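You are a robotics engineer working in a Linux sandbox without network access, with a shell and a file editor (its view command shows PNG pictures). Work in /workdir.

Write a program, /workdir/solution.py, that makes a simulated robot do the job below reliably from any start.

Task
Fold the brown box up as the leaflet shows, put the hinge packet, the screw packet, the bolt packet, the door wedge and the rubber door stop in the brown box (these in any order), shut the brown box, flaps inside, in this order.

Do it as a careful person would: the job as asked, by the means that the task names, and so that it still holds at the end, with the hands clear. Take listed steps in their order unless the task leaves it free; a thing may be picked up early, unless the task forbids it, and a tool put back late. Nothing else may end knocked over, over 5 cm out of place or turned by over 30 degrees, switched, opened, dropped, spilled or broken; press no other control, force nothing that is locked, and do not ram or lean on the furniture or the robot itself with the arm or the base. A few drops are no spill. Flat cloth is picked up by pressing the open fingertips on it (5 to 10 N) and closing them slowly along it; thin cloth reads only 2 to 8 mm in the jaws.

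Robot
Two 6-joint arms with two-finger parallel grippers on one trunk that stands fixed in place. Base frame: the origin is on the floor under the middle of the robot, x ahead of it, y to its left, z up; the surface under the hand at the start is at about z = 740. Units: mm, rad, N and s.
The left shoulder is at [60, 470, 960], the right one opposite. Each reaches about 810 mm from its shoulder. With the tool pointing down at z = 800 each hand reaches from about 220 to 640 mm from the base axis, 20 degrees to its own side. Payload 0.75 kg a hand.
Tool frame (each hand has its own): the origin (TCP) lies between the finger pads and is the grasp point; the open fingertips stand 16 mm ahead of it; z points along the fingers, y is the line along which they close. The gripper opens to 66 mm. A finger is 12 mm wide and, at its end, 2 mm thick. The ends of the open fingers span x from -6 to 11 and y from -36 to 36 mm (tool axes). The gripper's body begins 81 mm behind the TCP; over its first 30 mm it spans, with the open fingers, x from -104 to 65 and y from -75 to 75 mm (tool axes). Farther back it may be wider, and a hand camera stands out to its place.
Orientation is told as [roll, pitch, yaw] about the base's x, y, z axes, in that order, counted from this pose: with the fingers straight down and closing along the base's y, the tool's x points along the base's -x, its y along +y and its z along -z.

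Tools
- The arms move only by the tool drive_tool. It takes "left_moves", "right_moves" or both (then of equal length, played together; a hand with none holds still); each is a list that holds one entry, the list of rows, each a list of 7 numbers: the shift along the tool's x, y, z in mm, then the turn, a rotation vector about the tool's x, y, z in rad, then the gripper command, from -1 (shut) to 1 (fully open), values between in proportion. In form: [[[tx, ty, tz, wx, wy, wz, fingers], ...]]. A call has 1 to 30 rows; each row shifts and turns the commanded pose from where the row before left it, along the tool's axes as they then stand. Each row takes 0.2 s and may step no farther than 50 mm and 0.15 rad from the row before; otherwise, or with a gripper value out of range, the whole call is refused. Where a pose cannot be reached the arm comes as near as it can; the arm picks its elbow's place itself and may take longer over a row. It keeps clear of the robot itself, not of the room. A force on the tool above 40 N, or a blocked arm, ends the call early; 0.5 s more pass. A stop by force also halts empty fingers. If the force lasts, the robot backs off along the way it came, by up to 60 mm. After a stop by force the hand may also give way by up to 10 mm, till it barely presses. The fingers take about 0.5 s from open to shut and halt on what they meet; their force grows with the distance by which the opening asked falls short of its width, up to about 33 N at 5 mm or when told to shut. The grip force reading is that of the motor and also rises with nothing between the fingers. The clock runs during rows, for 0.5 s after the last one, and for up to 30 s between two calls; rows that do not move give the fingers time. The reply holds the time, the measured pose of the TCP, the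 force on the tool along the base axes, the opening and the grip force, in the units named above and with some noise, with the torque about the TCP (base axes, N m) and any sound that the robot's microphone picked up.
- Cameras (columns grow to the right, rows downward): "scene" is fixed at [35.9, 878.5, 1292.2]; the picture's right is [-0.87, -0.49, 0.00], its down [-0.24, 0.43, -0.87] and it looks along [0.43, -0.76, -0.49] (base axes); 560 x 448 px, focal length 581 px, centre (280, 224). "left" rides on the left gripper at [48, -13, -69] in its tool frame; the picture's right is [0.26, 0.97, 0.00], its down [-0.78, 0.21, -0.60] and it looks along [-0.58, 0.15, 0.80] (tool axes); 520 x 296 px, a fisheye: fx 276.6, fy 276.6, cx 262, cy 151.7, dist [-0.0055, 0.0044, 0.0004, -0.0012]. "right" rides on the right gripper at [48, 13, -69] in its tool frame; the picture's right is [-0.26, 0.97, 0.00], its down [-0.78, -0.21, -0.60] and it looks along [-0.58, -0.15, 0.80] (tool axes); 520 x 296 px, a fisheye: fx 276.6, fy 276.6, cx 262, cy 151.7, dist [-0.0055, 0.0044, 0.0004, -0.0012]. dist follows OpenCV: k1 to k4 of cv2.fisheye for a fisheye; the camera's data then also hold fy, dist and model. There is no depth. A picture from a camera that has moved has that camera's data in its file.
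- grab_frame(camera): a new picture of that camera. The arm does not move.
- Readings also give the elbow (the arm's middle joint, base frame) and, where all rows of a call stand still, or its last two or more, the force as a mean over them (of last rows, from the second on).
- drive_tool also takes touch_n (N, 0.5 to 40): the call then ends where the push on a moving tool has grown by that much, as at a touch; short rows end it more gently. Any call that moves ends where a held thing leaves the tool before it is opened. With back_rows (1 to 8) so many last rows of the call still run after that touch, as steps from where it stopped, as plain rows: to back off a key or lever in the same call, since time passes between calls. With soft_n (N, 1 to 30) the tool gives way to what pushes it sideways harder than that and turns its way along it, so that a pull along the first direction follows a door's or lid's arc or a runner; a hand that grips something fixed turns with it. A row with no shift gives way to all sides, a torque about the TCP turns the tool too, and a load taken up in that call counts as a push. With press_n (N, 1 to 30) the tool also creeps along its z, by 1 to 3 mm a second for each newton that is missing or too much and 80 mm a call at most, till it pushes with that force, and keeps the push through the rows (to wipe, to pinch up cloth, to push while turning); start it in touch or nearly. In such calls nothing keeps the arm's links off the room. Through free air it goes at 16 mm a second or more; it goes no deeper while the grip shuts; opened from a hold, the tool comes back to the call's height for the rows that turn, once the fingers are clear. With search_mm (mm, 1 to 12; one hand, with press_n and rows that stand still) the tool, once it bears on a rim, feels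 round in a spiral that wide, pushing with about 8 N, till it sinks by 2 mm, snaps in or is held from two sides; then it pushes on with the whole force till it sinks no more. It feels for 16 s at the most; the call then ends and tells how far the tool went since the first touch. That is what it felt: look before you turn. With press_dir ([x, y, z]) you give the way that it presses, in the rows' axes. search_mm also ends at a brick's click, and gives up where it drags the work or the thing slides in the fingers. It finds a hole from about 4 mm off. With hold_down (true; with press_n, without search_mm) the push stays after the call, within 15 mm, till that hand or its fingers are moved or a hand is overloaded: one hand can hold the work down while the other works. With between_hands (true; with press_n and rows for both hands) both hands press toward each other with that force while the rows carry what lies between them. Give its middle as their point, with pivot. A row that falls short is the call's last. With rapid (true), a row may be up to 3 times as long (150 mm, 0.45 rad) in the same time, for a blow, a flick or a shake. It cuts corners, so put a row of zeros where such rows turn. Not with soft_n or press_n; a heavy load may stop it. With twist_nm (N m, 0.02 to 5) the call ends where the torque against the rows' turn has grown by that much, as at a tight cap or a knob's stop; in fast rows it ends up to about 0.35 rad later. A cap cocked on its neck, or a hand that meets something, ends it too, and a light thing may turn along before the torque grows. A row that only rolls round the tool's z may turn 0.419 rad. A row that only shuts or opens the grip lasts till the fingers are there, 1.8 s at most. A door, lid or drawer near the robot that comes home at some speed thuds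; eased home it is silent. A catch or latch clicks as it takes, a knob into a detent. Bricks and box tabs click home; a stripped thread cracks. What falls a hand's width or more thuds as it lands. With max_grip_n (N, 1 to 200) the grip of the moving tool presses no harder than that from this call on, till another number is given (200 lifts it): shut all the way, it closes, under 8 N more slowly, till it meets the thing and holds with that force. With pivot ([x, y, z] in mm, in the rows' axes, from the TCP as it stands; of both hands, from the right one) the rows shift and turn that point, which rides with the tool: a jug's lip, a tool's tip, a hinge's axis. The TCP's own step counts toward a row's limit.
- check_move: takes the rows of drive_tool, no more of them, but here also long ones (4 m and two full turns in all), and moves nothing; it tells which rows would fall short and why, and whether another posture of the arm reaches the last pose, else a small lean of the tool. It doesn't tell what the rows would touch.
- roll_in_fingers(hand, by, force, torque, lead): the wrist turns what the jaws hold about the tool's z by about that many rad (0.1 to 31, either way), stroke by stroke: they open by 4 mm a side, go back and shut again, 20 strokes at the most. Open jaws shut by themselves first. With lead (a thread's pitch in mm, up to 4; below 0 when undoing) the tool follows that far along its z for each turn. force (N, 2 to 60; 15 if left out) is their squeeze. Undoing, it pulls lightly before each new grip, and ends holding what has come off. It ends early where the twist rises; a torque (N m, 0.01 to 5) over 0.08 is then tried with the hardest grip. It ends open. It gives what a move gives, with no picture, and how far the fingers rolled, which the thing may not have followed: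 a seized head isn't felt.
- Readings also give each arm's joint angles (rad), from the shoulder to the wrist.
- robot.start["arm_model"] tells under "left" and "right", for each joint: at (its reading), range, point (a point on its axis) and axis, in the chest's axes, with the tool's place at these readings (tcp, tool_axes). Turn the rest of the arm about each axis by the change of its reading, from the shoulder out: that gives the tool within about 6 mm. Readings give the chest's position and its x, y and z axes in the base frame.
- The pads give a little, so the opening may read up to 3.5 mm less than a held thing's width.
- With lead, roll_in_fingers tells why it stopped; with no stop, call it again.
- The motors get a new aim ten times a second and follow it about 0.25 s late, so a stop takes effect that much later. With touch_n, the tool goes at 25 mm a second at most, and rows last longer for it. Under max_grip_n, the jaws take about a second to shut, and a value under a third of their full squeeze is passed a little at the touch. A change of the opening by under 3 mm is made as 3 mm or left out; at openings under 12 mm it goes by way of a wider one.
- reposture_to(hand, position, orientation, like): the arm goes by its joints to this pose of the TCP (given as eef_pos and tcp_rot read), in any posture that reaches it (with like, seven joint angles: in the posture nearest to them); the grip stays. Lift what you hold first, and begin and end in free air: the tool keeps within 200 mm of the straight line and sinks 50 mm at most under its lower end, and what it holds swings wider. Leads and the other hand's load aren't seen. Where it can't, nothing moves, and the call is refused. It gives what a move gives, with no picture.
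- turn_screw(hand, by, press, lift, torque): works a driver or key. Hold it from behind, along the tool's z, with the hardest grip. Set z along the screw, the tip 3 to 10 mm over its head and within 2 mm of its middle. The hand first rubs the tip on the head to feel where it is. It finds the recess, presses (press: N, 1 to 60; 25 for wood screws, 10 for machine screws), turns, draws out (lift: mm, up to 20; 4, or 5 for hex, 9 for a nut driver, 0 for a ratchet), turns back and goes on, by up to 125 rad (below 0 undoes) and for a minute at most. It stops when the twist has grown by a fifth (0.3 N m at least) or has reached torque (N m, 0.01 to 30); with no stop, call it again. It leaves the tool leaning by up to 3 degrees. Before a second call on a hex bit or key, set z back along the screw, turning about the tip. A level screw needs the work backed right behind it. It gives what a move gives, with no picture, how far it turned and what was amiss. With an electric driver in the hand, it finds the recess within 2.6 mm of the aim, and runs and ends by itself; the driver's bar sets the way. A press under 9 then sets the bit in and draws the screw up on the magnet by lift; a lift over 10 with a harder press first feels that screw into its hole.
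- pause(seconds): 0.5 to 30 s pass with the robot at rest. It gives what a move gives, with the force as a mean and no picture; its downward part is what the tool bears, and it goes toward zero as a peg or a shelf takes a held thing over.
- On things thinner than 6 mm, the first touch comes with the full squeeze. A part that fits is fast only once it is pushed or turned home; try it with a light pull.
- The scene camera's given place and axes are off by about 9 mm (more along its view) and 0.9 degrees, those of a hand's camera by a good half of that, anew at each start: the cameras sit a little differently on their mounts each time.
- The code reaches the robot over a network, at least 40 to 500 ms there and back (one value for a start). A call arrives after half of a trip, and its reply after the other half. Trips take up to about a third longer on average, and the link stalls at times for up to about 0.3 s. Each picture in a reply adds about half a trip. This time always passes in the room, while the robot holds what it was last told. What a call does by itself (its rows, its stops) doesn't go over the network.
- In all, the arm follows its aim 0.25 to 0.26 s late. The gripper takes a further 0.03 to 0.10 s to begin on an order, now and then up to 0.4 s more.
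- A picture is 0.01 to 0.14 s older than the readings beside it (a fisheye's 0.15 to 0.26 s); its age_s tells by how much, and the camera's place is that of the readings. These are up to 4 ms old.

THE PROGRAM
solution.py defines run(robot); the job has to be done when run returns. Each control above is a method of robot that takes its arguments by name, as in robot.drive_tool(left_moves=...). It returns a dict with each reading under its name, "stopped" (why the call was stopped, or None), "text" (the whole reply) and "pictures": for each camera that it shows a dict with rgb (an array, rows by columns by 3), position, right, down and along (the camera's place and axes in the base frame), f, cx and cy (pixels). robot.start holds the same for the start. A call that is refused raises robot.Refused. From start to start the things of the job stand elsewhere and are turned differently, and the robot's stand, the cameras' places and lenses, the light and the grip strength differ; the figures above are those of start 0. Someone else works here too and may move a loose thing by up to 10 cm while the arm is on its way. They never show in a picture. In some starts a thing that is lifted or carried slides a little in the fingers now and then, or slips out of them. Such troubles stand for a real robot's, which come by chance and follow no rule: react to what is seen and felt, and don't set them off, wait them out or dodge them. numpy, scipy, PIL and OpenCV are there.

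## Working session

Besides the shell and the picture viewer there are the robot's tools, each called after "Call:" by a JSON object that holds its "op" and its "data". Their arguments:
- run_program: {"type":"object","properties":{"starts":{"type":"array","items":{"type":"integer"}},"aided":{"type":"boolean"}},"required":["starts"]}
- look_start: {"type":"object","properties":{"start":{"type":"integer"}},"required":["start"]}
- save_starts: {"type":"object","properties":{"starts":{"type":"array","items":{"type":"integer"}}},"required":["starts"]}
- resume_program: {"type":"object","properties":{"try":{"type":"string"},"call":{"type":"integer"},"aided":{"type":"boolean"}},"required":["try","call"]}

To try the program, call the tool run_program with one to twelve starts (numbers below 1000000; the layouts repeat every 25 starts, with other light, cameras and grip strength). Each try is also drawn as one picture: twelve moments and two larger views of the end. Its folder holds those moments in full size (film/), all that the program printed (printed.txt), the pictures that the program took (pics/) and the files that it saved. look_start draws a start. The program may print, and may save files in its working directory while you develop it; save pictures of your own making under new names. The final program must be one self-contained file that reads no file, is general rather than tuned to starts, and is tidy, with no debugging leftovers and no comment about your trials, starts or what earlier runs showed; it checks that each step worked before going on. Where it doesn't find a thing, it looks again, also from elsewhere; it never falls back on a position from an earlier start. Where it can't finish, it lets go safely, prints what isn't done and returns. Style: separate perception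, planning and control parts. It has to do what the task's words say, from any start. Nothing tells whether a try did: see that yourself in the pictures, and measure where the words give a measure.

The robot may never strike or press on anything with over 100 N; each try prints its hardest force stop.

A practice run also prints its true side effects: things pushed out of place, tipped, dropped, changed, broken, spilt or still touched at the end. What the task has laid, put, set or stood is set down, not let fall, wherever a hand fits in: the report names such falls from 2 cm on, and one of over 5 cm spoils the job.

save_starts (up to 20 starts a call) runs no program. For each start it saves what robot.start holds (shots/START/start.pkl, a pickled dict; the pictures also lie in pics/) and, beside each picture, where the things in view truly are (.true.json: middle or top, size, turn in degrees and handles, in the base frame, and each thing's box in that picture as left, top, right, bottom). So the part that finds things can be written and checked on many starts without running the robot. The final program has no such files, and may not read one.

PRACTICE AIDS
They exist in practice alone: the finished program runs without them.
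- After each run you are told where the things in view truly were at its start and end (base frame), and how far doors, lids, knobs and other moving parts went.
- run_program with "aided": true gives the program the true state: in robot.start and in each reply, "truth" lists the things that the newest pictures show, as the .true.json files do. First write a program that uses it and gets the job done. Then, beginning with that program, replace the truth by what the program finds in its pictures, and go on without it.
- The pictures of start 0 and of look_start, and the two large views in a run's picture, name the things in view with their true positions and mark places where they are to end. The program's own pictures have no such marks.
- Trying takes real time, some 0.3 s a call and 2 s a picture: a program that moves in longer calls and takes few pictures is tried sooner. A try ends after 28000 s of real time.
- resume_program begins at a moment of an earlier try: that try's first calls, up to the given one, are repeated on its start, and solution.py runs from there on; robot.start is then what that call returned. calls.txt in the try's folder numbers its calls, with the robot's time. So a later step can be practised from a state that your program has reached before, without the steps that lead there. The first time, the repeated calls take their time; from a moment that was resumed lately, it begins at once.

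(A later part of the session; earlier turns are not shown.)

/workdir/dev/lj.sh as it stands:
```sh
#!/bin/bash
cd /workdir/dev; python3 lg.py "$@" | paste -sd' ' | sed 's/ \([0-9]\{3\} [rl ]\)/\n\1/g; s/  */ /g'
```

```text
truly, at the start (base frame, mm): brown box middle [416.0, 29.0, 741.0], turned 177.0 degrees; hinge packet middle [350.0, 308.0, 749.0], turned -99.0 degrees; brown box inside top [416.0, 27.0, 743.0], turned 177.0 degrees; screw packet middle [412.0, 439.0, 750.0], turned -19.0 degrees; bolt packet middle [586.0, 411.0, 749.0], turned -96.0 degrees; door wedge middle [318.0, -360.0, 750.0], turned -38.0 degrees; rubber door stop middle [291.0, -479.0, 750.0], turned -7.0 degrees; brown box right back ear middle [280.0, -69.0, 741.0], turned to 0.0 degrees (shut 90.0, open 0.0); brown box back wall middle [410.0, -77.0, 741.0], turned to -0.0 degrees (shut 90.0, open 0.0); brown box right lid wing middle [284.0, -174.0, 741.0], turned to 0.0 degrees (shut 90.0, open 0.0); brown box lid middle [404.0, -177.0, 741.0], turned to 0.0 degrees (shut 90.0, open 0.0); brown box inner wall middle [425.0, 188.0, 741.0], turned to -0.0 degrees (shut 90.0, open 0.0); brown box right side middle [285.0, 36.0, 741.0], turned to 0.0 degrees (shut 90.0, open 0.0); brown box wall top middle [423.0, 162.0, 741.0], turned to -0.0 degrees (shut 90.0, open 0.0); brown box front wall middle [422.0, 134.0, 741.0], turned to -0.0 degrees (shut 90.0, open 0.0); brown box lid flap middle [399.0, -273.0, 741.0], turned to 0.0 degrees (shut 90.0, open 0.0)
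truly, at the end (base frame, mm): brown box middle [409.0, 2.0, 741.0], turned 178.0 degrees; brown box inside top [409.0, 0.0, 743.0], turned 178.0 degrees; brown box wall top middle [412.0, 81.0, 790.0], turned to 87.8 degrees (shut 90.0, open 0.0); brown box front wall middle [412.0, 84.0, 766.0], turned to 89.4 degrees (shut 90.0, open 0.0); brown box back wall middle [407.0, -80.0, 766.0], turned to 87.6 degrees (shut 90.0, open 0.0); brown box inner wall middle [412.0, 77.0, 766.0], turned to 91.3 degrees (shut 90.0, open 0.0); brown box lid middle [409.0, -5.0, 786.0], turned to 94.9 degrees (shut 90.0, open 0.0)
truly, parts that move: brown box right back ear turns from 90 (shut) to 0 (open) degrees: 0 at the start, -32.1 to 162.1 on the way, 89.4 at the end; brown box back wall turns from 90 (shut) to 0 (open) degrees: -0 at the start, -0.5 to 90.5 on the way, 87.6 at the end; brown box right lid wing turns from 90 (shut) to 0 (open) degrees: 0 at the start, 0 to 172 on the way, 97.8 at the end; brown box lid turns from 90 (shut) to 0 (open) degrees: 0 at the start, -0.5 to 94.9 on the way, 94.9 at the end; brown box inner wall turns from 90 (shut) to 0 (open) degrees: -0 at the start, -0 to 110.5 on the way, 91.3 at the end; brown box right side turns from 90 (shut) to 0 (open) degrees: 0 at the start, 0 to 150.5 on the way, 90.2 at the end; brown box wall top turns from 90 (shut) to 0 (open) degrees: -0 at the start, -0.1 to 97.1 on the way, 87.8 at the end; brown box front wall turns from 90 (shut) to 0 (open) degrees: -0 at the start, -0.2 to 90.3 on the way, 89.4 at the end

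start 37: the program ran to its end; ended at 1382 s after 639 calls; force stops 0; side effects: none; picture: runs/073_start37/film.png
truly, at the start (base frame, mm): brown box middle [431.0, 67.0, 741.0], turned -178.0 degrees; hinge packet middle [657.0, 339.0, 749.0], turned -101.0 degrees; brown box inside top [431.0, 65.0, 743.0], turned -178.0 degrees; screw packet middle [329.0, 320.0, 750.0], turned 136.0 degrees; bolt packet middle [414.0, 432.0, 749.0], turned 146.0 degrees; door wedge middle [525.0, -393.0, 750.0], turned -71.0 degrees; rubber door stop middle [370.0, -334.0, 750.0], turned -156.0 degrees; brown box inner wall middle [425.0, 227.0, 741.0], turned to -0.0 degrees (shut 90.0, open 0.0); brown box right back ear middle [305.0, -43.0, 741.0], turned to 0.0 degrees (shut 90.0, open 0.0); brown box wall top middle [426.0, 200.0, 741.0], turned to -0.0 degrees (shut 90.0, open 0.0); brown box right lid wing middle [319.0, -147.0, 741.0], turned to 0.0 degrees (shut 90.0, open 0.0); brown box front wall middle [427.0, 173.0, 741.0], turned to -0.0 degrees (shut 90.0, open 0.0); brown box left front ear middle [558.0, 180.0, 741.0], turned to -0.0 degrees (shut 90.0, open 0.0); brown box right side middle [301.0, 62.0, 741.0], turned to 0.0 degrees (shut 90.0, open 0.0); brown box back wall middle [436.0, -38.0, 741.0], turned to -0.0 degrees (shut 90.0, open 0.0); brown box lid middle [439.0, -139.0, 741.0], turned to 0.0 degrees (shut 90.0, open 0.0)
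truly, at the end (base frame, mm): brown box middle [423.0, 33.0, 741.0], turned 178.0 degrees; brown box inside top [423.0, 31.0, 743.0], turned 178.0 degrees; brown box wall top middle [426.0, 111.0, 790.0], turned to 86.2 degrees (shut 90.0, open 0.0); brown box front wall middle [426.0, 115.0, 766.0], turned to 89.4 degrees (shut 90.0, open 0.0); brown box inner wall middle [426.0, 108.0, 766.0], turned to 92.9 degrees (shut 90.0, open 0.0); brown box lid flap middle [425.0, 103.0, 770.0], turned to 87.0 degrees (shut 90.0, open 0.0); brown box right side middle [317.0, 36.0, 766.0], turned to 90.1 degrees (shut 90.0, open 0.0); brown box right lid wing middle [323.0, 32.0, 771.0], turned to 95.4 degrees (shut 90.0, open 0.0); brown box lid middle [423.0, 26.0, 789.0], turned to 92.6 degrees (shut 90.0, open 0.0); brown box back wall middle [421.0, -50.0, 766.0], turned to 87.4 degrees (shut 90.0, open 0.0)
truly, parts that move: brown box inner wall turns from 90 (shut) to 0 (open) degrees: -0 at the start, -0 to 108.7 on the way, 92.9 at the end; brown box right back ear turns from 90 (shut) to 0 (open) degrees: 0 at the start, -30.3 to 159.8 on the way, 89.4 at the end; brown box wall top turns from 90 (shut) to 0 (open) degrees: -0 at the start, -0 to 98 on the way, 86.2 at the end; brown box right lid wing turns from 90 (shut) to 0 (open) degrees: 0 at the start, 0 to 172 on the way, 95.4 at the end; brown box front wall turns from 90 (shut) to 0 (open) degrees: -0 at the start, -0.2 to 90.4 on the way, 89.4 at the end; brown box left front ear turns from 90 (shut) to 0 (open) degrees: -0 at the start, -27 to 158.9 on the way, 89.6 at the end; brown box right side turns from 90 (shut) to 0 (open) degrees: 0 at the start, 0 to 150 on the way, 90.1 at the end; brown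 box back wall turns from 90 (shut) to 0 (open) degrees: -0 at the start, -3.3 to 90.6 on the way, 87.4 at the end

start 38: the program ran to its end; ended at 1364 s after 575 calls; force stops 0; side effects: none; picture: runs/073_start38/film.png
truly, at the start (base frame, mm): brown box middle [402.0, 59.0, 741.0], turned -169.0 degrees; hinge packet middle [383.0, 365.0, 749.0], turned 11.0 degrees; brown box inside top [402.0, 57.0, 743.0], turned -169.0 degrees; screw packet middle [486.0, 335.0, 750.0], turned 81.0 degrees; bolt packet middle [290.0, 331.0, 749.0], turned 65.0 degrees; door wedge middle [427.0, -327.0, 750.0], turned 44.0 degrees; rubber door stop middle [310.0, -445.0, 750.0], turned 70.0 degrees; brown box inner wall middle [372.0, 216.0, 741.0], turned to -0.0 degrees (shut 90.0, open 0.0); brown box wall top middle [377.0, 189.0, 741.0], turned to -0.0 degrees (shut 90.0, open 0.0); brown box front wall middle [382.0, 163.0, 741.0], turned to -0.0 degrees (shut 90.0, open 0.0); brown box right back ear middle [293.0, -69.0, 741.0], turned to 0.0 degrees (shut 90.0, open 0.0); brown box back wall middle [421.0, -45.0, 741.0], turned to -0.0 degrees (shut 90.0, open 0.0); brown box right lid wing middle [322.0, -170.0, 741.0], turned to 0.0 degrees (shut 90.0, open 0.0); brown box right side middle [273.0, 34.0, 741.0], turned to 0.0 degrees (shut 90.0, open 0.0); brown box right front ear middle [253.0, 140.0, 741.0], turned to -0.0 degrees (shut 90.0, open 0.0); brown box lid middle [440.0, -144.0, 741.0], turned to 0.0 degrees (shut 90.0, open 0.0)
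truly, at the end (base frame, mm): brown box middle [408.0, 41.0, 741.0], turned 179.0 degrees; brown box inside top [408.0, 40.0, 743.0], turned 179.0 degrees; brown box wall top middle [409.0, 120.0, 790.0], turned to 88.6 degrees (shut 90.0, open 0.0); brown box front wall middle [409.0, 123.0, 766.0], turned to 89.4 degrees (shut 90.0, open 0.0); brown box inner wall middle [409.0, 116.0, 766.0], turned to 90.5 degrees (shut 90.0, open 0.0); brown box lid middle [408.0, 34.0, 786.0], turned to 94.5 degrees (shut 90.0, open 0.0); brown box right side middle [302.0, 43.0, 766.0], turned to 90.9 degrees (shut 90.0, open 0.0); brown box back wall middle [407.0, -41.0, 766.0], turned to 87.8 degrees (shut 90.0, open 0.0)
truly, parts that move: brown box inner wall turns from 90 (shut) to 0 (open) degrees: -0 at the start, -0 to 108.5 on the way, 90.5 at the end; brown box wall top turns from 90 (shut) to 0 (open) degrees: -0 at the start, -0 to 98 on the way, 88.6 at the end; brown box front wall turns from 90 (shut) to 0 (open) degrees: -0 at the start, -0.2 to 90.5 on the way, 89.4 at the end; brown box right back ear turns from 90 (shut) to 0 (open) degrees: 0 at the start, -32.7 to 160.8 on the way, 89.5 at the end; brown box back wall turns from 90 (shut) to 0 (open) degrees: -0 at the start, -3.2 to 90.6 on the way, 87.8 at the end; brown box right lid wing turns from 90 (shut) to 0 (open) degrees: 0 at the start, 0 to 172 on the way, 97.5 at the end; brown box right side turns from 90 (shut) to 0 (open) degrees: 0 at the start, 0 to 150.7 on the way, 90.9 at the end; brown box right front ear turns from 90 (shut) to 0 (open) degrees: -0 at the start, -32.4 to 161.6 on the way, 89.6 at the end

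start 39: the program ran to its end; ended at 1613 s after 627 calls; force stops 1, the hardest at 42 N; side effects: none; picture: runs/073_start39/film.png
truly, at the start (base frame, mm): brown box middle [414.0, 92.0, 741.0], turned -179.0 degrees; hinge packet middle [325.0, 462.0, 749.0], turned -12.0 degrees; brown box inside top [414.0, 91.0, 743.0], turned -179.0 degrees; screw packet middle [393.0, 356.0, 750.0], turned -134.0 degrees; bolt packet middle [706.0, 362.0, 749.0], turned 44.0 degrees; door wedge middle [381.0, -352.0, 750.0], turned 133.0 degrees; rubber door stop middle [513.0, -283.0, 750.0], turned 163.0 degrees; brown box right back ear middle [286.0, -16.0, 741.0], turned to 0.0 degrees (shut 90.0, open 0.0); brown box right lid wing middle [298.0, -120.0, 741.0], turned to 0.0 degrees (shut 90.0, open 0.0); brown box inner wall middle [411.0, 252.0, 741.0], turned to -0.0 degrees (shut 90.0, open 0.0); brown box wall top middle [411.0, 225.0, 741.0], turned to -0.0 degrees (shut 90.0, open 0.0); brown box right front ear middle [281.0, 197.0, 741.0], turned to -0.0 degrees (shut 90.0, open 0.0); brown box front wall middle [412.0, 198.0, 741.0], turned to -0.0 degrees (shut 90.0, open 0.0); brown box back wall middle [416.0, -13.0, 741.0], turned to -0.0 degrees (shut 90.0, open 0.0); brown box lid middle [419.0, -114.0, 741.0], turned to 0.0 degrees (shut 90.0, open 0.0); brown box right side middle [284.0, 90.0, 741.0], turned to 0.0 degrees (shut 90.0, open 0.0)
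truly, at the end (base frame, mm): brown box middle [396.0, 24.0, 741.0], turned 178.0 degrees; brown box inside top [396.0, 22.0, 743.0], turned 178.0 degrees; brown box wall top middle [398.0, 103.0, 790.0], turned to 79.7 degrees (shut 90.0, open 0.0); brown box front wall middle [398.0, 106.0, 766.0], turned to 89.5 degrees (shut 90.0, open 0.0); brown box inner wall middle [398.0, 99.0, 767.0], turned to 99.3 degrees (shut 90.0, open 0.0); brown box lid flap middle [398.0, 94.0, 771.0], turned to 87.3 degrees (shut 90.0, open 0.0); brown box back wall middle [393.0, -59.0, 766.0], turned to 87.4 degrees (shut 90.0, open 0.0); brown box lid middle [395.0, 17.0, 790.0], turned to 92.3 degrees (shut 90.0, open 0.0); brown box right lid wing middle [296.0, 23.0, 772.0], turned to 98.8 degrees (shut 90.0, open 0.0); brown box right side middle [290.0, 27.0, 766.0], turned to 90.9 degrees (shut 90.0, open 0.0)
truly, parts that move: brown box right back ear turns from 90 (shut) to 0 (open) degrees: 0 at the start, -31.8 to 162.6 on the way, 89.5 at the end; brown box right lid wing turns from 90 (shut) to 0 (open) degrees: 0 at the start, 0 to 172 on the way, 98.8 at the end; brown box inner wall turns from 90 (shut) to 0 (open) degrees: -0 at the start, -0 to 111.5 on the way, 99.3 at the end; brown box wall top turns from 90 (shut) to 0 (open) degrees: -0 at the start, -0 to 91 on the way, 79.7 at the end; brown box right front ear turns from 90 (shut) to 0 (open) degrees: -0 at the start, -31.6 to 160 on the way, 89.6 at the end; brown box front wall turns from 90 (shut) to 0 (open) degrees: -0 at the start, -0.2 to 90.5 on the way, 89.5 at the end; brown box back wall turns from 90 (shut) to 0 (open) degrees: -0 at the start, -2.3 to 90.5 on the way, 87.4 at the end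; brown box lid turns from 90 (shut) to 0 (open) degrees: 0 at the start, -0.8 to 94.2 on the way, 92.3 at the end

start 40: the program ran to its end; ended at 1414 s after 546 calls; force stops 0; side effects: none; picture: runs/073_start40/film.png
truly, at the start (base frame, mm): brown box middle [434.0, 207.0, 741.0], turned 172.0 degrees; hinge packet middle [318.0, 542.0, 749.0], turned 171.0 degrees; brown box inside top [433.0, 205.0, 743.0], turned 172.0 degrees; screw packet middle [437.0, 435.0, 750.0], turned -176.0 degrees; bolt packet middle [499.0, 586.0, 749.0], turned -100.0 degrees; door wedge middle [471.0, -332.0, 750.0], turned -67.0 degrees; rubber door stop middle [619.0, 96.0, 750.0], turned -26.0 degrees; oak peg middle [329.0, -720.0, 767.0], turned 180.0 degrees; oak peg middle [291.0, -720.0, 767.0], turned 180.0 degrees; brown box right front ear middle [319.0, 331.0, 741.0], turned to -0.0 degrees (shut 90.0, open 0.0); brown box inner wall middle [456.0, 365.0, 741.0], turned to -0.0 degrees (shut 90.0, open 0.0); oak peg middle [253.0, -720.0, 767.0], turned 180.0 degrees; brown box wall top middle [452.0, 339.0, 741.0], turned to -0.0 degrees (shut 90.0, open 0.0); end rail middle [290.0, -816.0, 846.0], turned 180.0 degrees; brown box front wall middle [448.0, 311.0, 741.0], turned to -0.0 degrees (shut 90.0, open 0.0); brown box right side middle [304.0, 225.0, 741.0], turned to 0.0 degrees (shut 90.0, open 0.0)
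truly, at the end (base frame, mm): brown box middle [404.0, -19.0, 741.0], turned 178.0 degrees; brown box inside top [404.0, -20.0, 743.0], turned 178.0 degrees; brown box back wall middle [401.0, -101.0, 766.0], turned to 87.4 degrees (shut 90.0, open 0.0); oak peg middle [329.0, -720.0, 767.0], turned 180.0 degrees; oak peg middle [291.0, -720.0, 767.0], turned 180.0 degrees; oak peg middle [253.0, -720.0, 767.0], turned 180.0 degrees; brown box wall top middle [407.0, 60.0, 790.0], turned to 86.5 degrees (shut 90.0, open 0.0); brown box front wall middle [407.0, 63.0, 766.0], turned to 89.4 degrees (shut 90.0, open 0.0); brown box inner wall middle [407.0, 56.0, 766.0], turned to 92.6 degrees (shut 90.0, open 0.0); brown box lid flap middle [406.0, 52.0, 769.0], turned to 86.9 degrees (shut 90.0, open 0.0); brown box lid middle [404.0, -26.0, 789.0], turned to 92.7 degrees (shut 90.0, open 0.0); end rail middle [290.0, -816.0, 846.0], turned 180.0 degrees; brown box right lid wing middle [304.0, -19.0, 771.0], turned to 97.5 degrees (shut 90.0, open 0.0); brown box right side middle [298.0, -15.0, 766.0], turned to 90.3 degrees (shut 90.0, open 0.0)
truly, parts that move: brown box right front ear turns from 90 (shut) to 0 (open) degrees: -0 at the start, -33.3 to 158.6 on the way, 89.6 at the end; brown box inner wall turns from 90 (shut) to 0 (open) degrees: -0 at the start, -0 to 111 on the way, 92.6 at the end; brown box wall top turns from 90 (shut) to 0 (open) degrees: -0 at the start, -0.1 to 98 on the way, 86.5 at the end; brown box front wall turns from 90 (shut) to 0 (open) degrees: -0 at the start, -0.2 to 90.4 on the way, 89.4 at the end; brown box right side turns from 90 (shut) to 0 (open) degrees: 0 at the start, 0 to 150.7 on the way, 90.3 at the end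; brown box left front ear turns from 90 (shut) to 0 (open) degrees: -0 at the start, -28.5 to 159.5 on the way, 89.6 at the end; brown box right back ear turns from 90 (shut) to 0 (open) degrees: 0 at the start, -33.6 to 159.8 on the way, 89.4 at the end; brown box right lid wing turns from 90 (shut) to 0 (open) degrees: 0 at the start, 0 to 172 on the way, 97.5 at the end

start 44: the program ran to its end; ended at 1476 s after 591 calls; force stops 0; side effects: none; picture: runs/073_start44/film.png
truly, at the start (base frame, mm): brown box middle [385.0, 82.0, 741.0], turned -168.0 degrees; hinge packet middle [268.0, 301.0, 749.0], turned 93.0 degrees; brown box inside top [385.0, 80.0, 743.0], turned -168.0 degrees; screw packet middle [595.0, 294.0, 750.0], turned 59.0 degrees; bolt packet middle [374.0, 334.0, 749.0], turned -164.0 degrees; door wedge middle [475.0, -436.0, 750.0], turned -73.0 degrees; rubber door stop middle [300.0, -362.0, 750.0], turned -127.0 degrees; brown box wall top middle [356.0, 212.0, 741.0], turned to -0.0 degrees (shut 90.0, open 0.0); brown box inner wall middle [351.0, 238.0, 741.0], turned to -0.0 degrees (shut 90.0, open 0.0); brown box front wall middle [362.0, 185.0, 741.0], turned to -0.0 degrees (shut 90.0, open 0.0); brown box right lid wing middle [312.0, -149.0, 741.0], turned to 0.0 degrees (shut 90.0, open 0.0); brown box right back ear middle [280.0, -49.0, 741.0], turned to 0.0 degrees (shut 90.0, open 0.0); brown box lid middle [429.0, -120.0, 741.0], turned to 0.0 degrees (shut 90.0, open 0.0); brown box back wall middle [408.0, -21.0, 741.0], turned to -0.0 degrees (shut 90.0, open 0.0); brown box left front ear middle [489.0, 215.0, 741.0], turned to -0.0 degrees (shut 90.0, open 0.0); brown box right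 front ear middle [234.0, 159.0, 741.0], turned to -0.0 degrees (shut 90.0, open 0.0)
truly, at the end (base frame, mm): brown box middle [418.0, 17.0, 741.0], turned 176.0 degrees; brown box inside top [418.0, 15.0, 743.0], turned 176.0 degrees; brown box wall top middle [423.0, 95.0, 790.0], turned to 87.6 degrees (shut 90.0, open 0.0); brown box front wall middle [423.0, 98.0, 766.0], turned to 89.4 degrees (shut 90.0, open 0.0); brown box inner wall middle [423.0, 91.0, 766.0], turned to 91.6 degrees (shut 90.0, open 0.0); brown box back wall middle [413.0, -66.0, 766.0], turned to 87.5 degrees (shut 90.0, open 0.0); brown box right side middle [312.0, 24.0, 766.0], turned to 89.9 degrees (shut 90.0, open 0.0); brown box lid middle [417.0, 10.0, 786.0], turned to 94.8 degrees (shut 90.0, open 0.0)
truly, parts that move: brown box wall top turns from 90 (shut) to 0 (open) degrees: -0 at the start, -0 to 97.9 on the way, 87.6 at the end; brown box inner wall turns from 90 (shut) to 0 (open) degrees: -0 at the start, -0 to 109.9 on the way, 91.6 at the end; brown box front wall turns from 90 (shut) to 0 (open) degrees: -0 at the start, -0.2 to 90.4 on the way, 89.4 at the end; brown box right lid wing turns from 90 (shut) to 0 (open) degrees: 0 at the start, 0 to 172 on the way, 97.1 at the end; brown box right back ear turns from 90 (shut) to 0 (open) degrees: 0 at the start, -33.3 to 161.9 on the way, 89.4 at the end; brown box lid turns from 90 (shut) to 0 (open) degrees: 0 at the start, -0.7 to 94.9 on the way, 94.8 at the end; brown box back wall turns from 90 (shut) to 0 (open) degrees: -0 at the start, -0.4 to 90.6 on the way, 87.5 at the end; brown box left front ear turns from 90 (shut) to 0 (open) degrees: -0 at the start, -28.1 to 160.8 on the way, 89.6 at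 the end

start 45: the program ran to its end; ended at 1311 s after 585 calls; force stops 0; side effects: none; picture: runs/073_start45/film.png
truly, at the start (base frame, mm): brown box middle [422.0, 148.0, 741.0], turned 157.0 degrees; hinge packet middle [306.0, 359.0, 749.0], turned -92.0 degrees; brown box inside top [421.0, 146.0, 743.0], turned 157.0 degrees; screw packet middle [600.0, 358.0, 750.0], turned 165.0 degrees; bolt packet middle [378.0, 463.0, 749.0], turned 123.0 degrees; door wedge middle [436.0, -330.0, 750.0], turned 81.0 degrees; rubber door stop middle [366.0, -306.0, 750.0], turned 160.0 degrees; brown box inner wall middle [484.0, 295.0, 741.0], turned to -0.0 degrees (shut 90.0, open 0.0); brown box wall top middle [474.0, 270.0, 741.0], turned to -0.0 degrees (shut 90.0, open 0.0); brown box front wall middle [463.0, 245.0, 741.0], turned to -0.0 degrees (shut 90.0, open 0.0); brown box lid middle [341.0, -42.0, 741.0], turned to 0.0 degrees (shut 90.0, open 0.0); brown box right front ear middle [343.0, 297.0, 741.0], turned to -0.0 degrees (shut 90.0, open 0.0); brown box lid flap middle [304.0, -131.0, 741.0], turned to 0.0 degrees (shut 90.0, open 0.0); brown box left lid wing middle [451.0, -92.0, 741.0], turned to 0.0 degrees (shut 90.0, open 0.0); brown box back wall middle [381.0, 50.0, 741.0], turned to -0.0 degrees (shut 90.0, open 0.0); brown box right lid wing middle [229.0, 2.0, 741.0], turned to 0.0 degrees (shut 90.0, open 0.0)
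truly, at the end (base frame, mm): brown box middle [403.0, 28.0, 741.0], turned -179.0 degrees; brown box inside top [403.0, 26.0, 743.0], turned -179.0 degrees; brown box wall top middle [401.0, 106.0, 790.0], turned to 88.3 degrees (shut 90.0, open 0.0); brown box front wall middle [401.0, 109.0, 766.0], turned to 89.4 degrees (shut 90.0, open 0.0); brown box inner wall middle [402.0, 102.0, 766.0], turned to 90.8 degrees (shut 90.0, open 0.0); brown box lid flap middle [402.0, 98.0, 770.0], turned to 87.1 degrees (shut 90.0, open 0.0); brown box back wall middle [404.0, -55.0, 766.0], turned to 87.4 degrees (shut 90.0, open 0.0); brown box lid middle [403.0, 20.0, 790.0], turned to 92.5 degrees (shut 90.0, open 0.0); brown box right side middle [297.0, 26.0, 766.0], turned to 90.3 degrees (shut 90.0, open 0.0)
truly, parts that move: brown box inner wall turns from 90 (shut) to 0 (open) degrees: -0 at the start, -1.4 to 108.7 on the way, 90.8 at the end; brown box wall top turns from 90 (shut) to 0 (open) degrees: -0 at the start, -0 to 97.1 on the way, 88.3 at the end; brown box front wall turns from 90 (shut) to 0 (open) degrees: -0 at the start, -0.2 to 90.5 on the way, 89.4 at the end; brown box lid turns from 90 (shut) to 0 (open) degrees: 0 at the start, -0.7 to 94.6 on the way, 92.5 at the end; brown box right front ear turns from 90 (shut) to 0 (open) degrees: -0 at the start, -30.4 to 160.3 on the way, 89.6 at the end; brown box lid flap turns from 90 (shut) to 0 (open) degrees: 0 at the start, 0 to 138.8 on the way, 87.1 at the end; brown box left lid wing turns from 90 (shut) to 0 (open) degrees: 0 at the start, 0 to 172 on the way, 95 at the end; brown box back wall turns from 90 (shut) to 0 (open) degrees: -0 at the start, -1.4 to 90.5 on the way, 87.4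 at the end

start 46: the program ran to its end; ended at 1439 s after 582 calls; force stops 0; side effects: none; picture: runs/073_start46/film.png
truly, at the start (base frame, mm): brown box middle [386.0, 104.0, 741.0], turned 166.0 degrees; hinge packet middle [233.0, 410.0, 749.0], turned 26.0 degrees; brown box inside top [385.0, 103.0, 743.0], turned 166.0 degrees; screw packet middle [353.0, 493.0, 750.0], turned 166.0 degrees; bolt packet middle [489.0, 394.0, 749.0], turned 20.0 degrees; door wedge middle [379.0, -322.0, 750.0], turned 88.0 degrees; rubber door stop middle [483.0, -353.0, 750.0], turned -86.0 degrees; brown box inner wall middle [424.0, 260.0, 741.0], turned to -0.0 degrees (shut 90.0, open 0.0); brown box wall top middle [418.0, 234.0, 741.0], turned to -0.0 degrees (shut 90.0, open 0.0); brown box front wall middle [411.0, 207.0, 741.0], turned to -0.0 degrees (shut 90.0, open 0.0); brown box right front ear middle [285.0, 240.0, 741.0], turned to -0.0 degrees (shut 90.0, open 0.0); brown box left front ear middle [538.0, 177.0, 741.0], turned to -0.0 degrees (shut 90.0, open 0.0); brown box right back ear middle [234.0, 34.0, 741.0], turned to 0.0 degrees (shut 90.0, open 0.0); brown box back wall middle [360.0, 2.0, 741.0], turned to -0.0 degrees (shut 90.0, open 0.0); brown box right lid wing middle [218.0, -69.0, 741.0], turned to 0.0 degrees (shut 90.0, open 0.0); brown box lid middle [336.0, -96.0, 741.0], turned to 0.0 degrees (shut 90.0, open 0.0)
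truly, at the end (base frame, mm): brown box middle [388.0, 5.0, 741.0], turned 177.0 degrees; brown box inside top [388.0, 4.0, 743.0], turned 177.0 degrees; brown box wall top middle [393.0, 84.0, 790.0], turned to 84.8 degrees (shut 90.0, open 0.0); brown box front wall middle [393.0, 87.0, 766.0], turned to 89.4 degrees (shut 90.0, open 0.0); brown box inner wall middle [392.0, 80.0, 767.0], turned to 94.3 degrees (shut 90.0, open 0.0); brown box back wall middle [384.0, -77.0, 766.0], turned to 87.5 degrees (shut 90.0, open 0.0); brown box lid middle [388.0, -2.0, 786.0], turned to 94.9 degrees (shut 90.0, open 0.0); brown box right side middle [282.0, 11.0, 766.0], turned to 90.2 degrees (shut 90.0, open 0.0); brown box right lid wing middle [288.0, 6.0, 768.0], turned to 94.7 degrees (shut 90.0, open 0.0)
truly, parts that move: brown box inner wall turns from 90 (shut) to 0 (open) degrees: -0 at the start, -0 to 109.4 on the way, 94.3 at the end; brown box wall top turns from 90 (shut) to 0 (open) degrees: -0 at the start, -0 to 98 on the way, 84.8 at the end; brown box front wall turns from 90 (shut) to 0 (open) degrees: -0 at the start, -0.2 to 90.2 on the way, 89.4 at the end; brown box right front ear turns from 90 (shut) to 0 (open) degrees: -0 at the start, -31.1 to 161.4 on the way, 89.6 at the end; brown box left front ear turns from 90 (shut) to 0 (open) degrees: -0 at the start, -27.5 to 159.7 on the way, 89.6 at the end; brown box right back ear turns from 90 (shut) to 0 (open) degrees: 0 at the start, -31.4 to 162.8 on the way, 89.4 at the end; brown box back wall turns from 90 (shut) to 0 (open) degrees: -0 at the start, -2.7 to 90.6 on the way, 87.5 at the end; brown box right lid wing turns from 90 (shut) to 0 (open) degrees: 0 at the start, 0 to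 172 on the way, 94.7 at the end

start 47: the program ran to its end; ended at 1541 s after 602 calls; force stops 0; side effects: none; picture: runs/073_start47/film.png
truly, at the start (base frame, mm): brown box middle [449.0, 83.0, 741.0], turned 162.0 degrees; hinge packet middle [642.0, 442.0, 749.0], turned 6.0 degrees; brown box inside top [448.0, 81.0, 743.0], turned 162.0 degrees; screw packet middle [577.0, 525.0, 750.0], turned 87.0 degrees; bolt packet middle [471.0, 381.0, 749.0], turned -102.0 degrees; door wedge middle [569.0, -390.0, 750.0], turned -172.0 degrees; rubber door stop middle [409.0, -312.0, 750.0], turned -90.0 degrees; brown box back wall middle [416.0, -18.0, 741.0], turned to -0.0 degrees (shut 90.0, open 0.0); brown box lid middle [385.0, -114.0, 741.0], turned to 0.0 degrees (shut 90.0, open 0.0); brown box right lid wing middle [270.0, -80.0, 741.0], turned to 0.0 degrees (shut 90.0, open 0.0); brown box right back ear middle [292.0, 23.0, 741.0], turned to 0.0 degrees (shut 90.0, open 0.0); brown box lid flap middle [356.0, -205.0, 741.0], turned to 0.0 degrees (shut 90.0, open 0.0); brown box right side middle [324.0, 123.0, 741.0], turned to 0.0 degrees (shut 90.0, open 0.0); brown box left lid wing middle [499.0, -154.0, 741.0], turned to 0.0 degrees (shut 90.0, open 0.0); brown box right front ear middle [358.0, 225.0, 741.0], turned to -0.0 degrees (shut 90.0, open 0.0); brown box left back ear middle [541.0, -57.0, 741.0], turned to 0.0 degrees (shut 90.0, open 0.0)
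truly, at the end (base frame, mm): brown box middle [409.0, 52.0, 741.0], turned -179.0 degrees; hinge packet middle [476.0, 524.0, 749.0], turned 91.0 degrees; brown box inside top [409.0, 50.0, 743.0], turned -179.0 degrees; screw packet middle [577.0, 525.0, 750.0], turned 87.0 degrees; bolt packet middle [471.0, 381.0, 749.0], turned -102.0 degrees; door wedge middle [546.0, -418.0, 750.0], turned -180.0 degrees; rubber door stop middle [403.0, -419.0, 750.0], turned 180.0 degrees; brown box inner wall middle [407.0, 145.0, 798.0], turned to 80.4 degrees (shut 90.0, open 0.0); brown box wall top middle [407.0, 164.0, 783.0], turned to 16.0 degrees (shut 90.0, open 0.0); brown box front wall middle [407.0, 148.0, 761.0], turned to 52.3 degrees (shut 90.0, open 0.0); brown box right front ear middle [329.0, 131.0, 767.0], turned to 86.1 degrees (shut 90.0, open 0.0); brown box left front ear middle [487.0, 133.0, 768.0], turned to 86.0 degrees (shut 90.0, open 0.0); brown box right side middle [301.0, 50.0, 766.0], turned to 86.2 degrees (shut 90.0, open 0.0); brown box left side middle [517.0, 53.0, 766.0], turned to 85.9 degrees (shut 90.0, open 0.0); brown box right back ear middle [329.0, -31.0, 767.0], turned to 83.5 degrees (shut 90.0, open 0.0); brown box lid flap middle [414.0, -251.0, 742.0], turned to 0.5 degrees (shut 90.0, open 0.0)
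truly, parts that move: brown box back wall turns from 90 (shut) to 0 (open) degrees: -0 at the start, -2.3 to 0.2 on the way, 0.1 at the end; brown box lid turns from 90 (shut) to 0 (open) degrees: 0 at the start, -0.1 to 1.8 on the way, -0 at the end; brown box right lid wing turns from 90 (shut) to 0 (open) degrees: 0 at the start, 0 to 0.3 on the way, 0.2 at the end; brown box right back ear turns from 90 (shut) to 0 (open) degrees: 0 at the start, -30.6 to 161.9 on the way, 83.5 at the end; brown box lid flap turns from 90 (shut) to 0 (open) degrees: 0 at the start, 0 to 0.5 on the way, 0.5 at the end; brown box right side turns from 90 (shut) to 0 (open) degrees: 0 at the start, 0 to 150 on the way, 86.2 at the end; brown box left lid wing turns from 90 (shut) to 0 (open) degrees: 0 at the start, 0 to 0.2 on the way, 0.2 at the end; brown box right front ear turns from 90 (shut) to 0 (open) degrees: -0 at the start, -30.3 to 161.8 on the way, 86.1 at the end
```

```bash
cd /workdir; for d in $(ls -d runs/* | tail -12); do echo $d; grep -E "FAILED|^== end|^mode|^[a-z].*: " $d/out.txt | grep -v "^start" | cut -c1-150; done
```

```text
runs/073_start31
mode 1
rolling the front wall till its tabs click home: the inner wall has jammed between the fingers
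rolling the front wall till its tabs click home: the inner wall has jammed between the fingers
rolling the front wall till its tabs click home: the inner wall has jammed between the fingers
rolling the front wall till its tabs click home: the inner wall has jammed between the fingers
rolling the front wall till its tabs click home: the inner wall has jammed between the fingers
FAILED 574 Trouble('rolling the front wall till its tabs click home did not succeed')
runs/073_start34
mode 3
rolling the front wall till its tabs click home: stopped in row 6 (left hand): the force on the tool passed its limit at 40 N (the readings are from a
folding the right lid wing: stopped in row 2 (right hand): the force on the tool passed its limit at 40 N (the readings are from after the stop); the 
packing the fittings: the hinge packet is not in the fingers
== end call 576 t 1343.9 real 2787 cpu 157 rows 4384
runs/073_start35
mode 2
== end call 592 t 1391.0 real 2966 cpu 149 rows 4278
runs/073_start36
mode 0
== end call 576 t 1380.7 real 2972 cpu 144 rows 4212
runs/073_start37
mode 1
shutting the lid: forced
== end call 639 t 1381.8 real 2887 cpu 151 rows 4400
runs/073_start38
mode 0
packing the fittings: the hinge packet is not in the fingers
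== end call 575 t 1363.9 real 2815 cpu 145 rows 4055
runs/073_start39
mode 2
rolling the front wall till its tabs click home: stopped in row 4 (left hand): the force on the tool passed its limit at 42 N (the readings are from a
== end call 627 t 1611.8 real 3170 cpu 156 rows 4540
runs/073_start40
mode 1
shutting the lid: forced
== end call 546 t 1413.8 real 2815 cpu 138 rows 3902
runs/073_start44
mode 1
shutting the lid: forced
== end call 591 t 1475.2 real 2952 cpu 142 rows 4111
runs/073_start45
mode 3
== end call 585 t 1311.1 real 2681 cpu 143 rows 4103
runs/073_start46
mode 1
shutting the lid: forced
== end call 582 t 1438.6 real 3094 cpu 147 rows 4271
runs/073_start47
mode 3
FAILED 599 Trouble('rolling the front wall till its tabs click home did not succeed')
```

```bash
cd /workdir; for s in 31 47 34 39; do echo == $s; sed -n '/^== 5/,/^== 6/p' runs/073_start$s/out.txt | cut -c1-130 | head -14; done
```

```text
== 31
== 5 roll the front wall call 243 t 672.2 real 1381 cpu 89
253 l 400,58,-180 d[-3.  6.] 1 s0.98/188 *fw -0/-0 *wt 6/5 *iw 2/6
262 l 403,56,-179 d[-3.  5.] 1 s0.98/180 *fw -0/-0 *wt 13/6 *iw 4/14
271 l 404,52,-179 d[-3.  7.] 1 s0.98/158 *fw -2/-0 *wt 26/8 *iw 9/26
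278 l 405,53,-179 d[-4.  6.] 1 s0.98/110 
rolling the front wall till its tabs click home: the inner wall has jammed between the fingers
293 l 407,44,-179 d[-3.  7.] 1 s0.99/166 *fw 50/51 *wt 43/12 *iw 45/76
298 l 409,46,-179 d[-3.  9.] 1 s0.98/81 iw 45/76
   ! 302 stopped in row 11 (left hand): the held thing left the tool; the commanded pose is now the measured one None
rolling the front wall till its tabs click home: the inner wall has jammed between the fingers
314 l 409,30,-179 d[-3.  8.] 1 s0.99/166 *fw 50/52 *wt 43/10 *iw 45/78
320 l 398,60,179 d[-3.  6.] 1 s0.99/137 wt 44/10 iw 46/78
328 l 401,61,179 d[-4.  8.] 1 s0.98/81 iw 46/78
   ! 332 stopped in row 11 (left hand): the held thing left the tool; the commanded pose is now the measured one None
== 47
== 5 roll the front wall call 258 t 621.0 real 1370 cpu 92
269 l 393,61,180 d[1. 3.] 1 s0.99/199 *fw -0/-0 *wt 6/7 *iw 3/5
278 l 394,61,180 d[1. 3.] 0 s0.96/186 *fw -2/-0 *wt 19/9 *iw 7/12
287 l 396,53,179 d[1. 3.] 1 s0.95/179 *fw 0/-0 *wt 30/11 *iw 8/26
292 l 398,56,179 d[-0.  3.] 1 s0.98/124 
   ! 298 stopped in row 11 (left hand): the held thing left the tool; the commanded pose is now the measured one None
315 l 399,48,179 d[0. 3.] 1 s0.99/189 *fw 51/52 *wt 40/16 *iw 53/78
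321 l 400,51,179 d[1. 3.] 1 s0.98/96 iw 53/78
341 l 401,47,180 d[0. 3.] 0 s0.99/184 *fw 50/52 *wt 42/16 *iw 53/79
346 l 402,49,179 d[-0.  3.] 1 s0.96/98 iw 53/79
365 l 407,46,-180 d[1. 3.] 1 s0.99/188 *fw 51/52 *wt 38/16 *iw 61/80
370 l 408,48,-180 d[1. 3.] 1 s0.97/95 iw 61/80
389 l 413,40,-180 d[0. 3.] 1 s0.99/187 *fw 50/52 *wt 41/16 *iw 53/80
394 l 414,42,-180 d[0. 4.] 1 s0.97/96 iw 53/80
== 34
== 5 roll the front wall call 218 t 561.5 real 1255 cpu 89
228 l 400,59,180 d[-4. -1.] -1 s0.95/182 *fw 1/-0 *wt 3/9 *iw 1/-1
237 l 402,58,180 d[-5. -1.] -1 s0.95/173 *fw 1/-0 *wt 7/15 *iw 2/-1
246 l 404,56,180 d[-4. -2.] -1 s0.94/164 *fw 0/-0 *wt 11/18 *iw 3/-1
251 l 407,60,180 d[-5. -2.] -1 s0.95/114 
   ! 256 stopped in row 6 (left hand): the force on the tool passed its limit at 40 N (the readings are from after the  None
rolling the front wall till its tabs click home: stopped in row 6 (left hand): the force on the tool passed its limit at 40 N (the
262 l 408,58,179 d[-4. -1.] -0 s0.95/186 *fw 37/36 *wt 39/50 *iw 19/8
269 l 413,63,179 d[-5. -1.] -0 s0.98/95 iw 20/8
   ! 275 stopped in row 11 (left hand): the held thing left the tool; the commanded pose is now the measured one None
288 l 413,63,179 d[-3. -1.] -0 s0.97/164 *fw 90/90 *wt 88/79 *iw 93/100 rfe 85/90 fle 85/90
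   ! 291 None click, click
293 l 413,63,179 d[-3. -0.] -0 s0.98/165 *fw 89/89 *wt 90/89 *iw 94/90 rfe 85/90 fle 85/90
== 6 fold the wings and the flap of the lid call 293 t 754.3 real 1637 cpu 107
== 39
== 5 roll the front wall call 239 t 656.8 real 1398 cpu 88
250 l 395,58,180 d[ 7. -3.] -1 s0.99/198 *fw 0/-0 *wt 5/9 *iw 2/1
260 l 397,56,-180 d[ 6. -3.] -1 s0.99/188 *fw -2/-0 *wt 18/14 *iw 5/4
269 l 400,43,-180 d[ 6. -4.] -1 s0.98/178 *fw -2/-0 *wt 24/19 *iw 7/6
275 l 402,46,-180 d[ 6. -4.] -1 s0.98/132 
   ! 287 stopped in row 4 (left hand): the force on the tool passed its limit at 42 N (the readings are from after the  None
rolling the front wall till its tabs click home: stopped in row 4 (left hand): the force on the tool passed its limit at 42 N (the
293 l 409,29,178 d[ 7. -4.] -1 s0.79/140 *fw 33/46 *wt 52/50 *iw 63/14
300 l 395,61,180 d[ 6. -3.] -1 s0.86/145 fw 31/46 iw 63/14
306 l 396,50,179 d[ 7. 10.] -0 s0.95/103 fw 30/45 iw 63/14
327 l 400,41,180 d[ 5. -3.] -1 s0.99/190 *fw 51/51 *wt 51/47 *iw 61/66
333 l 402,44,180 d[ 6. -3.] -1 s0.98/101 iw 59/66
349 l 403,42,180 d[ 6. -3.] -1 s0.97/191 *fw 90/90 *wt 87/74 *iw 93/105 rfe 86/90
   ! 353 None click, click
```

```bash
cd /workdir; for d in runs/070_* runs/073_*; do echo -n "${d:5} "; sed -n '/^== 5/,/^== 6/p' $d/out.txt | grep -E "\*fw|click, click|force on|jammed" | grep -v "^rolling.*force" | sed -E 's/.*\*fw [-0-9]+\/([-0-9?]+) \*wt [-0-9]+\/([-0-9?]+) \*iw [-0-9]+\/([-0-9?]+).*/\1,\2,\3/; s/.*click, click.*/OK/; s/.*force on.*/FS/; s/.*jammed.*/JAM/' | tail -n +3 | head -9 | paste -sd' '; done; dev/lj.sh 073_start47 292 315 lw | cut -c1-100;  dev/lj.sh 073_start31 278 293 lw | cut -c1-100
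```

```text
070_start25 -0,19,4 90,77,102 OK 89,88,91
070_start26 -0,19,-1 90,77,102 OK 89,88,91
070_start27 -0,19,4 90,80,99 OK 89,89,90
070_start28 -0,14,15 90,78,101 OK 89,85,94
070_start29 -0,20,4 90,78,101 OK 89,89,90
070_start30 
070_start32 -0,18,8 90,77,102 OK 89,89,90
070_start33 
070_start41 -0,16,5 90,79,100 OK 89,89,91
070_start42 -0,19,4 90,78,100 OK 89,88,91
070_start43 
070_start49 -0,11,23 52,26,76 52,26,77 52,24,77 52,26,77 52,26,77 52,26,77 52,26,77 52,25,77
073_start31 -0,8,26 JAM 51,12,76 JAM 52,10,78 52,14,80 JAM 52,10,80 JAM
073_start34 -0,18,-1 FS 36,50,8 90,79,100 OK 89,89,90
073_start35 -0,12,16 90,77,102 OK 89,89,90
073_start36 -0,14,13 90,77,102 OK 89,88,91
073_start37 -0,17,3 52,53,60 90,78,101 OK 89,86,94
073_start38 -0,18,5 90,79,100 OK 89,89,90
073_start39 -0,19,6 FS 46,50,14 51,47,66 90,74,105 OK 90,81,98
073_start40 -0,20,4 90,77,102 OK 89,87,92
073_start44 -0,20,4 90,78,101 OK 89,88,91
073_start45 -0,21,0 90,77,102 OK 89,89,90
073_start46 -0,19,3 90,77,102 OK 89,85,94
073_start47 -0,11,26 52,16,78 52,16,79 52,16,80 52,16,80 52,16,80 52,16,80 52,16,80 52,16,80
292 look [398.1 56. 738.3] 179 {}
293 l [398 247 756] [398 247 756] z[-1 -38] F[-3 2 4] w0.0 g24 
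294 l [401 170 804] [401 154 806] z[-0 -9] F[-7 8 4] w15.5 g0 
295 l [402 185 805] [401 119 806] z[0 -2] F[3 1 6] w65.5 g0 
296 l [394 178 778] [392 112 779] z[-1 -1] F[2 -0 7] w65.9 g1 
297 l [396 174 769] [394 108 769] z[-1 1] F[-7 3 5] w65.9 g0 
298 l [397 139 757] [397 119 757] z[-1 -1] F[-0 0 1] w19.4 g8 stopped in row 11 (left hand): the hel
299 l [398 143 757] [398 121 757] z[-0 -0] F[2 -1 1] w21.2 g4 
300 l [400 142 750] [400 118 750] z[-0 -1] F[-6 7 7] w23.8 g4 
301 l [401 141 749] [401 117 749] z[0 -1] F[-5 6 5] w23.4 g4 
302 l [401 141 749] [401 117 749] z[0 -1] F[-5 6 5] w23.4 g4 
303 l [401 140 749] [401 116 749] z[0 -1] F[-4 6 4] w23.4 g3 
304 l [402 142 747] [401 115 744] z[0 8] F[-6 8 9] w27.7 g4 
305 l [401 142 746] [401 118 747] z[0 -2] F[5 -4 1] w23.8 g30 
306 l [403 144 748] [402 115 744] z[0 8] F[-5 6 9] w29.2 g0 
307 l [402 142 746] [401 118 747] z[0 -2] F[6 -5 1] w23.8 g30 
308 l [402 142 747] [402 115 744] z[0 8] F[-2 4 6] w27.0 g22 
309 l [401 142 746] [401 118 747] z[0 -2] F[6 -5 2] w24.5 g31 
310 l [400 143 746] [400 118 745] z[0 3] F[-4 3 5] w24.5 g30 
311 l [400 143 746] [400 119 745] z[0 3] F[-1 0 5] w24.5 g14 
312 l [401 143 746] [400 119 745] z[0 3] F[1 -1 1] w24.5 g14 
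313 l [403 164 826] [403 98 823] z[1 3] F[-0 1 -4] w65.9 g0 
314 l [404 178 935] [338 179 934] z[0 -1] F[6 -7 -0] w65.9 g0 
315 look [398.6 47.5 739.3] 179 {'front wall': 51, 'wall top': 40, 'inner wall': 53}
278 look [404.7 53.2 739.5] -179 {}
279 l [401 244 759] [401 244 759] z[0 -38] F[-5 1 3] w0.0 g16 
280 l [406 166 805] [406 152 807] z[1 -9] F[-6 9 4] w14.0 g0 
281 l [406 182 807] [407 116 808] z[1 -1] F[2 0 6] w65.6 g0 
282 l [399 175 781] [400 109 781] z[0 -1] F[4 -1 6] w66.0 g0 
283 l [400 171 772] [401 105 771] z[-1 1] F[-7 4 5] w66.0 g0 
284 l [403 136 762] [404 114 762] z[0 -0] F[1 -1 8] w21.6 g4 
285 l [400 136 742] [401 108 742] z[0 -0] F[-3 2 2] w28.0 g13 
286 l [400 136 743] [401 108 743] z[0 -0] F[-2 3 4] w28.0 g13 
287 l [400 136 743] [401 108 743] z[0 -0] F[-3 3 5] w28.0 g12 
288 l [401 142 748] [402 106 743] z[0 8] F[-7 6 14] w36.8 g11 
289 l [403 148 742] [403 112 743] z[-0 -1] F[5 -4 3] w35.6 g20 
290 l [404 161 813] [405 95 814] z[0 -1] F[0 0 -4] w66.0 g0 
291 l [344 432 970] [343 366 970] z[0 -0] F[5 -1 2] w66.0 g0 
292 l [409 176 932] [343 175 932] z[0 -1] F[-6 4 -1] w66.0 g0 
293 look [406.6 43.6 739.5] -179 {'front wall': 50, 'wall top': 43, 'inner wall': 45}
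```

```bash
cd /workdir; dev/lj.sh 073_start34 251 257 lw | cut -c1-100;  dev/lj.sh 073_start39 275 288 lw | cut -c1-100; dev/lj.sh 073_start39 306 322 lw | cut -c1-100; sed -n '/^== 5/,/^== 6/p' runs/073_start37/out.txt | cut -c1-100 | sed -n 5,9p; sed -n '/^== 6/,/^== 7/p' runs/073_start34/out.txt | cut -c1-130 | head -8
```

```text
251 look [406.7 59.9 739.5] 180 {}
252 l [408 259 760] [408 259 760] z[0 -38] F[-4 1 2] w0.0 g17 
253 l [410 191 809] [410 173 811] z[-0 -7] F[-6 8 1] w18.2 g0 
254 l [410 193 810] [409 128 811] z[1 -1] F[-4 6 6] w65.4 g0 
255 l [409 187 791] [409 123 792] z[0 -0] F[-2 6 22] w64.2 g0 
256 l [408 186 793] [408 121 791] z[-1 1] F[-2 1 4] w65.0 g0 stopped in row 6 (left hand): the force
257 l [412 181 866] [412 115 867] z[-0 -0] F[0 2 -4] w65.7 g0 
275 look [402.3 45.8 738.7] -180 {}
276 l [396 236 756] [396 236 756] z[-1 -39] F[-4 1 2] w0.0 g17 
277 l [399 237 755] [399 237 755] z[-1 -39] F[-2 -0 -3] w0.0 g17 
278 l [403 240 757] [403 240 757] z[-0 -38] F[0 -0 -3] w0.0 g17 
279 l [412 166 810] [412 153 813] z[1 -9] F[-6 7 2] w13.9 g0 
280 l [411 177 813] [412 112 815] z[2 -2] F[-1 2 6] w65.5 g0 
281 l [409 175 789] [410 110 789] z[1 -0] F[-1 6 13] w65.2 g0 
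282 l [410 171 789] [411 108 788] z[0 1] F[-15 14 23] w63.1 g0 
283 l [410 171 789] [411 108 788] z[0 1] F[-12 12 25] w63.4 g0 
284 l [410 170 789] [411 107 787] z[0 1] F[-8 8 29] w63.6 g0 
285 l [410 168 787] [411 104 786] z[1 1] F[-8 9 27] w64.4 g0 
286 l [411 136 785] [411 103 785] z[2 -1] F[-8 7 29] w32.1 g22 
287 l [412 138 784] [412 96 785] z[2 -1] F[4 -3 2] w41.7 g0 stopped in row 4 (left hand): the force 
288 l [419 155 860] [420 89 862] z[4 -1] F[-0 -0 -3] w65.8 g0 
306 look [396.4 49.8 736.4] 179 {}
307 l [394 190 782] [393 139 823] z[-1 -38] F[0 -0 3] w65.7 g0 
308 l [397 192 781] [396 140 822] z[0 -38] F[-5 2 1] w65.7 g0 
309 l [400 144 768] [401 91 808] z[-0 -37] F[1 7 -9] w65.9 g1 
310 l [401 151 768] [401 103 766] z[-0 2] F[-4 5 -0] w48.9 g20 
311 l [402 148 759] [402 104 759] z[1 0] F[2 -3 7] w44.4 g19 
312 l [402 144 743] [402 115 742] z[1 1] F[-4 6 7] w29.4 g21 
313 l [403 143 743] [402 114 743] z[1 1] F[-0 4 8] w29.3 g21 
314 l [403 143 743] [402 114 743] z[1 1] F[1 2 8] w29.3 g20 
315 l [403 142 743] [403 113 743] z[1 1] F[1 1 7] w29.1 g21 
316 l [403 142 747] [403 111 742] z[1 8] F[-6 8 14] w31.4 g8 
317 l [403 140 744] [402 113 745] z[1 -1] F[5 -5 5] w27.9 g19 
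318 l [404 142 748] [404 110 742] z[1 9] F[-6 9 16] w32.9 g0 
319 l [403 138 744] [403 112 745] z[1 -1] F[6 -5 5] w26.7 g21 
320 l [403 141 747] [403 109 742] z[1 9] F[-4 6 14] w31.8 g0 
321 l [402 138 744] [402 112 745] z[1 -1] F[5 -3 6] w25.9 g21 
322 l [402 138 744] [402 112 742] z[1 4] F[-2 2 10] w25.8 g20 
259 l 400,54,179 d[ 1. -4.] -1 s0.97/131 
281 l 400,44,178 d[ 2. -3.] -0 s0.99/193 *fw 52/52 *wt 51/53 *iw 62/60
287 l 402,47,178 d[ 1. -4.] -0 s0.97/102 
304 l 403,45,178 d[ 3. -4.] -1 s0.98/197 *fw 90/90 *wt 89/78 *iw 93/101
   ! 309 None click, click
== 6 fold the wings and the flap of the lid call 293 t 754.3 real 1637 cpu 107
299 r 395,-25,-180 d[-4. -1.] -1 s0.98/112 
   ! 304 stopped in row 2 (right hand): the force on the tool passed its limit at 40 N (the readings are from after the None
folding the right lid wing: stopped in row 2 (right hand): the force on the tool passed its limit at 40 N (the readings are from a
309 r 399,-23,-179 d[-5. -3.] -1 s0.97/147 rfe 85/90 *rlw 6/0
320 r 401,-23,-180 d[-7. -3.] -0 s1.00/78 rfe 85/90 *rlw 28/26
330 r 402,-21,-180 d[-7. -4.] -0 s0.99/76 rfe 85/90 *rlw 53/52
340 r 397,-22,179 d[-6. -3.] -0 s0.99/140 *rlw 89/90
```

```bash
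cd /workdir; ls runs/070_start25 | head -20; f=$(ls runs/070_start25/*.py 2>/dev/null | head -1); echo $f; [ -n "$f" ] && sed -n '/^def plan_roll/,/^def take_wall/p' $f | tail -16; sed -n '/        def roll():/,/        def seat/p' src/h_job.py; cat dev/x6.py; grep -ln "under_inner_wall" dev/*.py dev/*/*.py 2>/dev/null; git log --oneline 2>/dev/null | head -3
```

```text
calls.txt
film
film.png
log.pkl
out.txt
pics
printed.txt
solution.py
runs/070_start25/solution.py
        first = under_inner_wall(wall)
        start = vec(0, on_inner_wall(wall, folds)[1] - 18, 3) if wall < 25 else first['point'] - Y * 35
        script = Script(frame, start + UP * 90, first['axes'], 0, first['offset']).ease_to(start + UP * 17)
        script.to(start, pace=0.17).by(Y * 23, pace=0.17)
        for angle in np.linspace(wall, 90, int((90 - wall) / 5) + 2):
            script.to(**under_inner_wall(angle), pace=0.35)
        script.call()
        for angle in np.linspace(folds + 25, 118, int((93 - folds) / 8) + 2)[1:]:
            point, normal = behind_inner_wall(angle)
            script.to(point, force=normal * np.interp(angle, (folds + 25, 105), (0, 8)), pace=0.23)
        return script.to().call()

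    return choose(arm, write, swung(tool_axes(-UP, Y), 8))


def take_wall(script):
        def roll():
            def plan(box):
                return plan_roll(hand.arm, box.pose, self.angle('front wall'), folds())

            if self.angle('front wall') < 15:
                crease()
            self.arrange(AT_FRONT, hand, plan)
            self.hold(helper, plan_hold(helper.arm, self.box.pose, 35, Y * 0.6, 36))
            self.look(hand, (0, -130, 0))
            hand.play(plan(self.box))
            for _ in range(3):
                if hand.miss[2] > 4:
                    hand.play(hand.script().to(force=hand.goal.force - 4 * UP).to())
            hand.play(take_wall(hand.script(self.box.pose)))
            self.release()
            lock()

        def seat():
def exp(self):
    hand=self.front; Rig.ROWS=3
    folds=self.angle('wall top')+self.angle('inner wall')
    hand.play(plan_roll(hand.arm,self.box.pose,self.angle('front wall'),folds))
    hand.play(take_wall(hand.script(self.box.pose)))
    Rig.ROWS=30; self.release(); Rig.ROWS=4
    self.use(hand).play(rock_wall(hand.script(self.box.pose),23))
    Rig.ROWS=30
Job.steps=lambda self:[(0,0)]*5+[('exp',lambda:exp(self))]
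Job.recover=lambda self:None
dev/exp_solution.py
dev/prog.py
```

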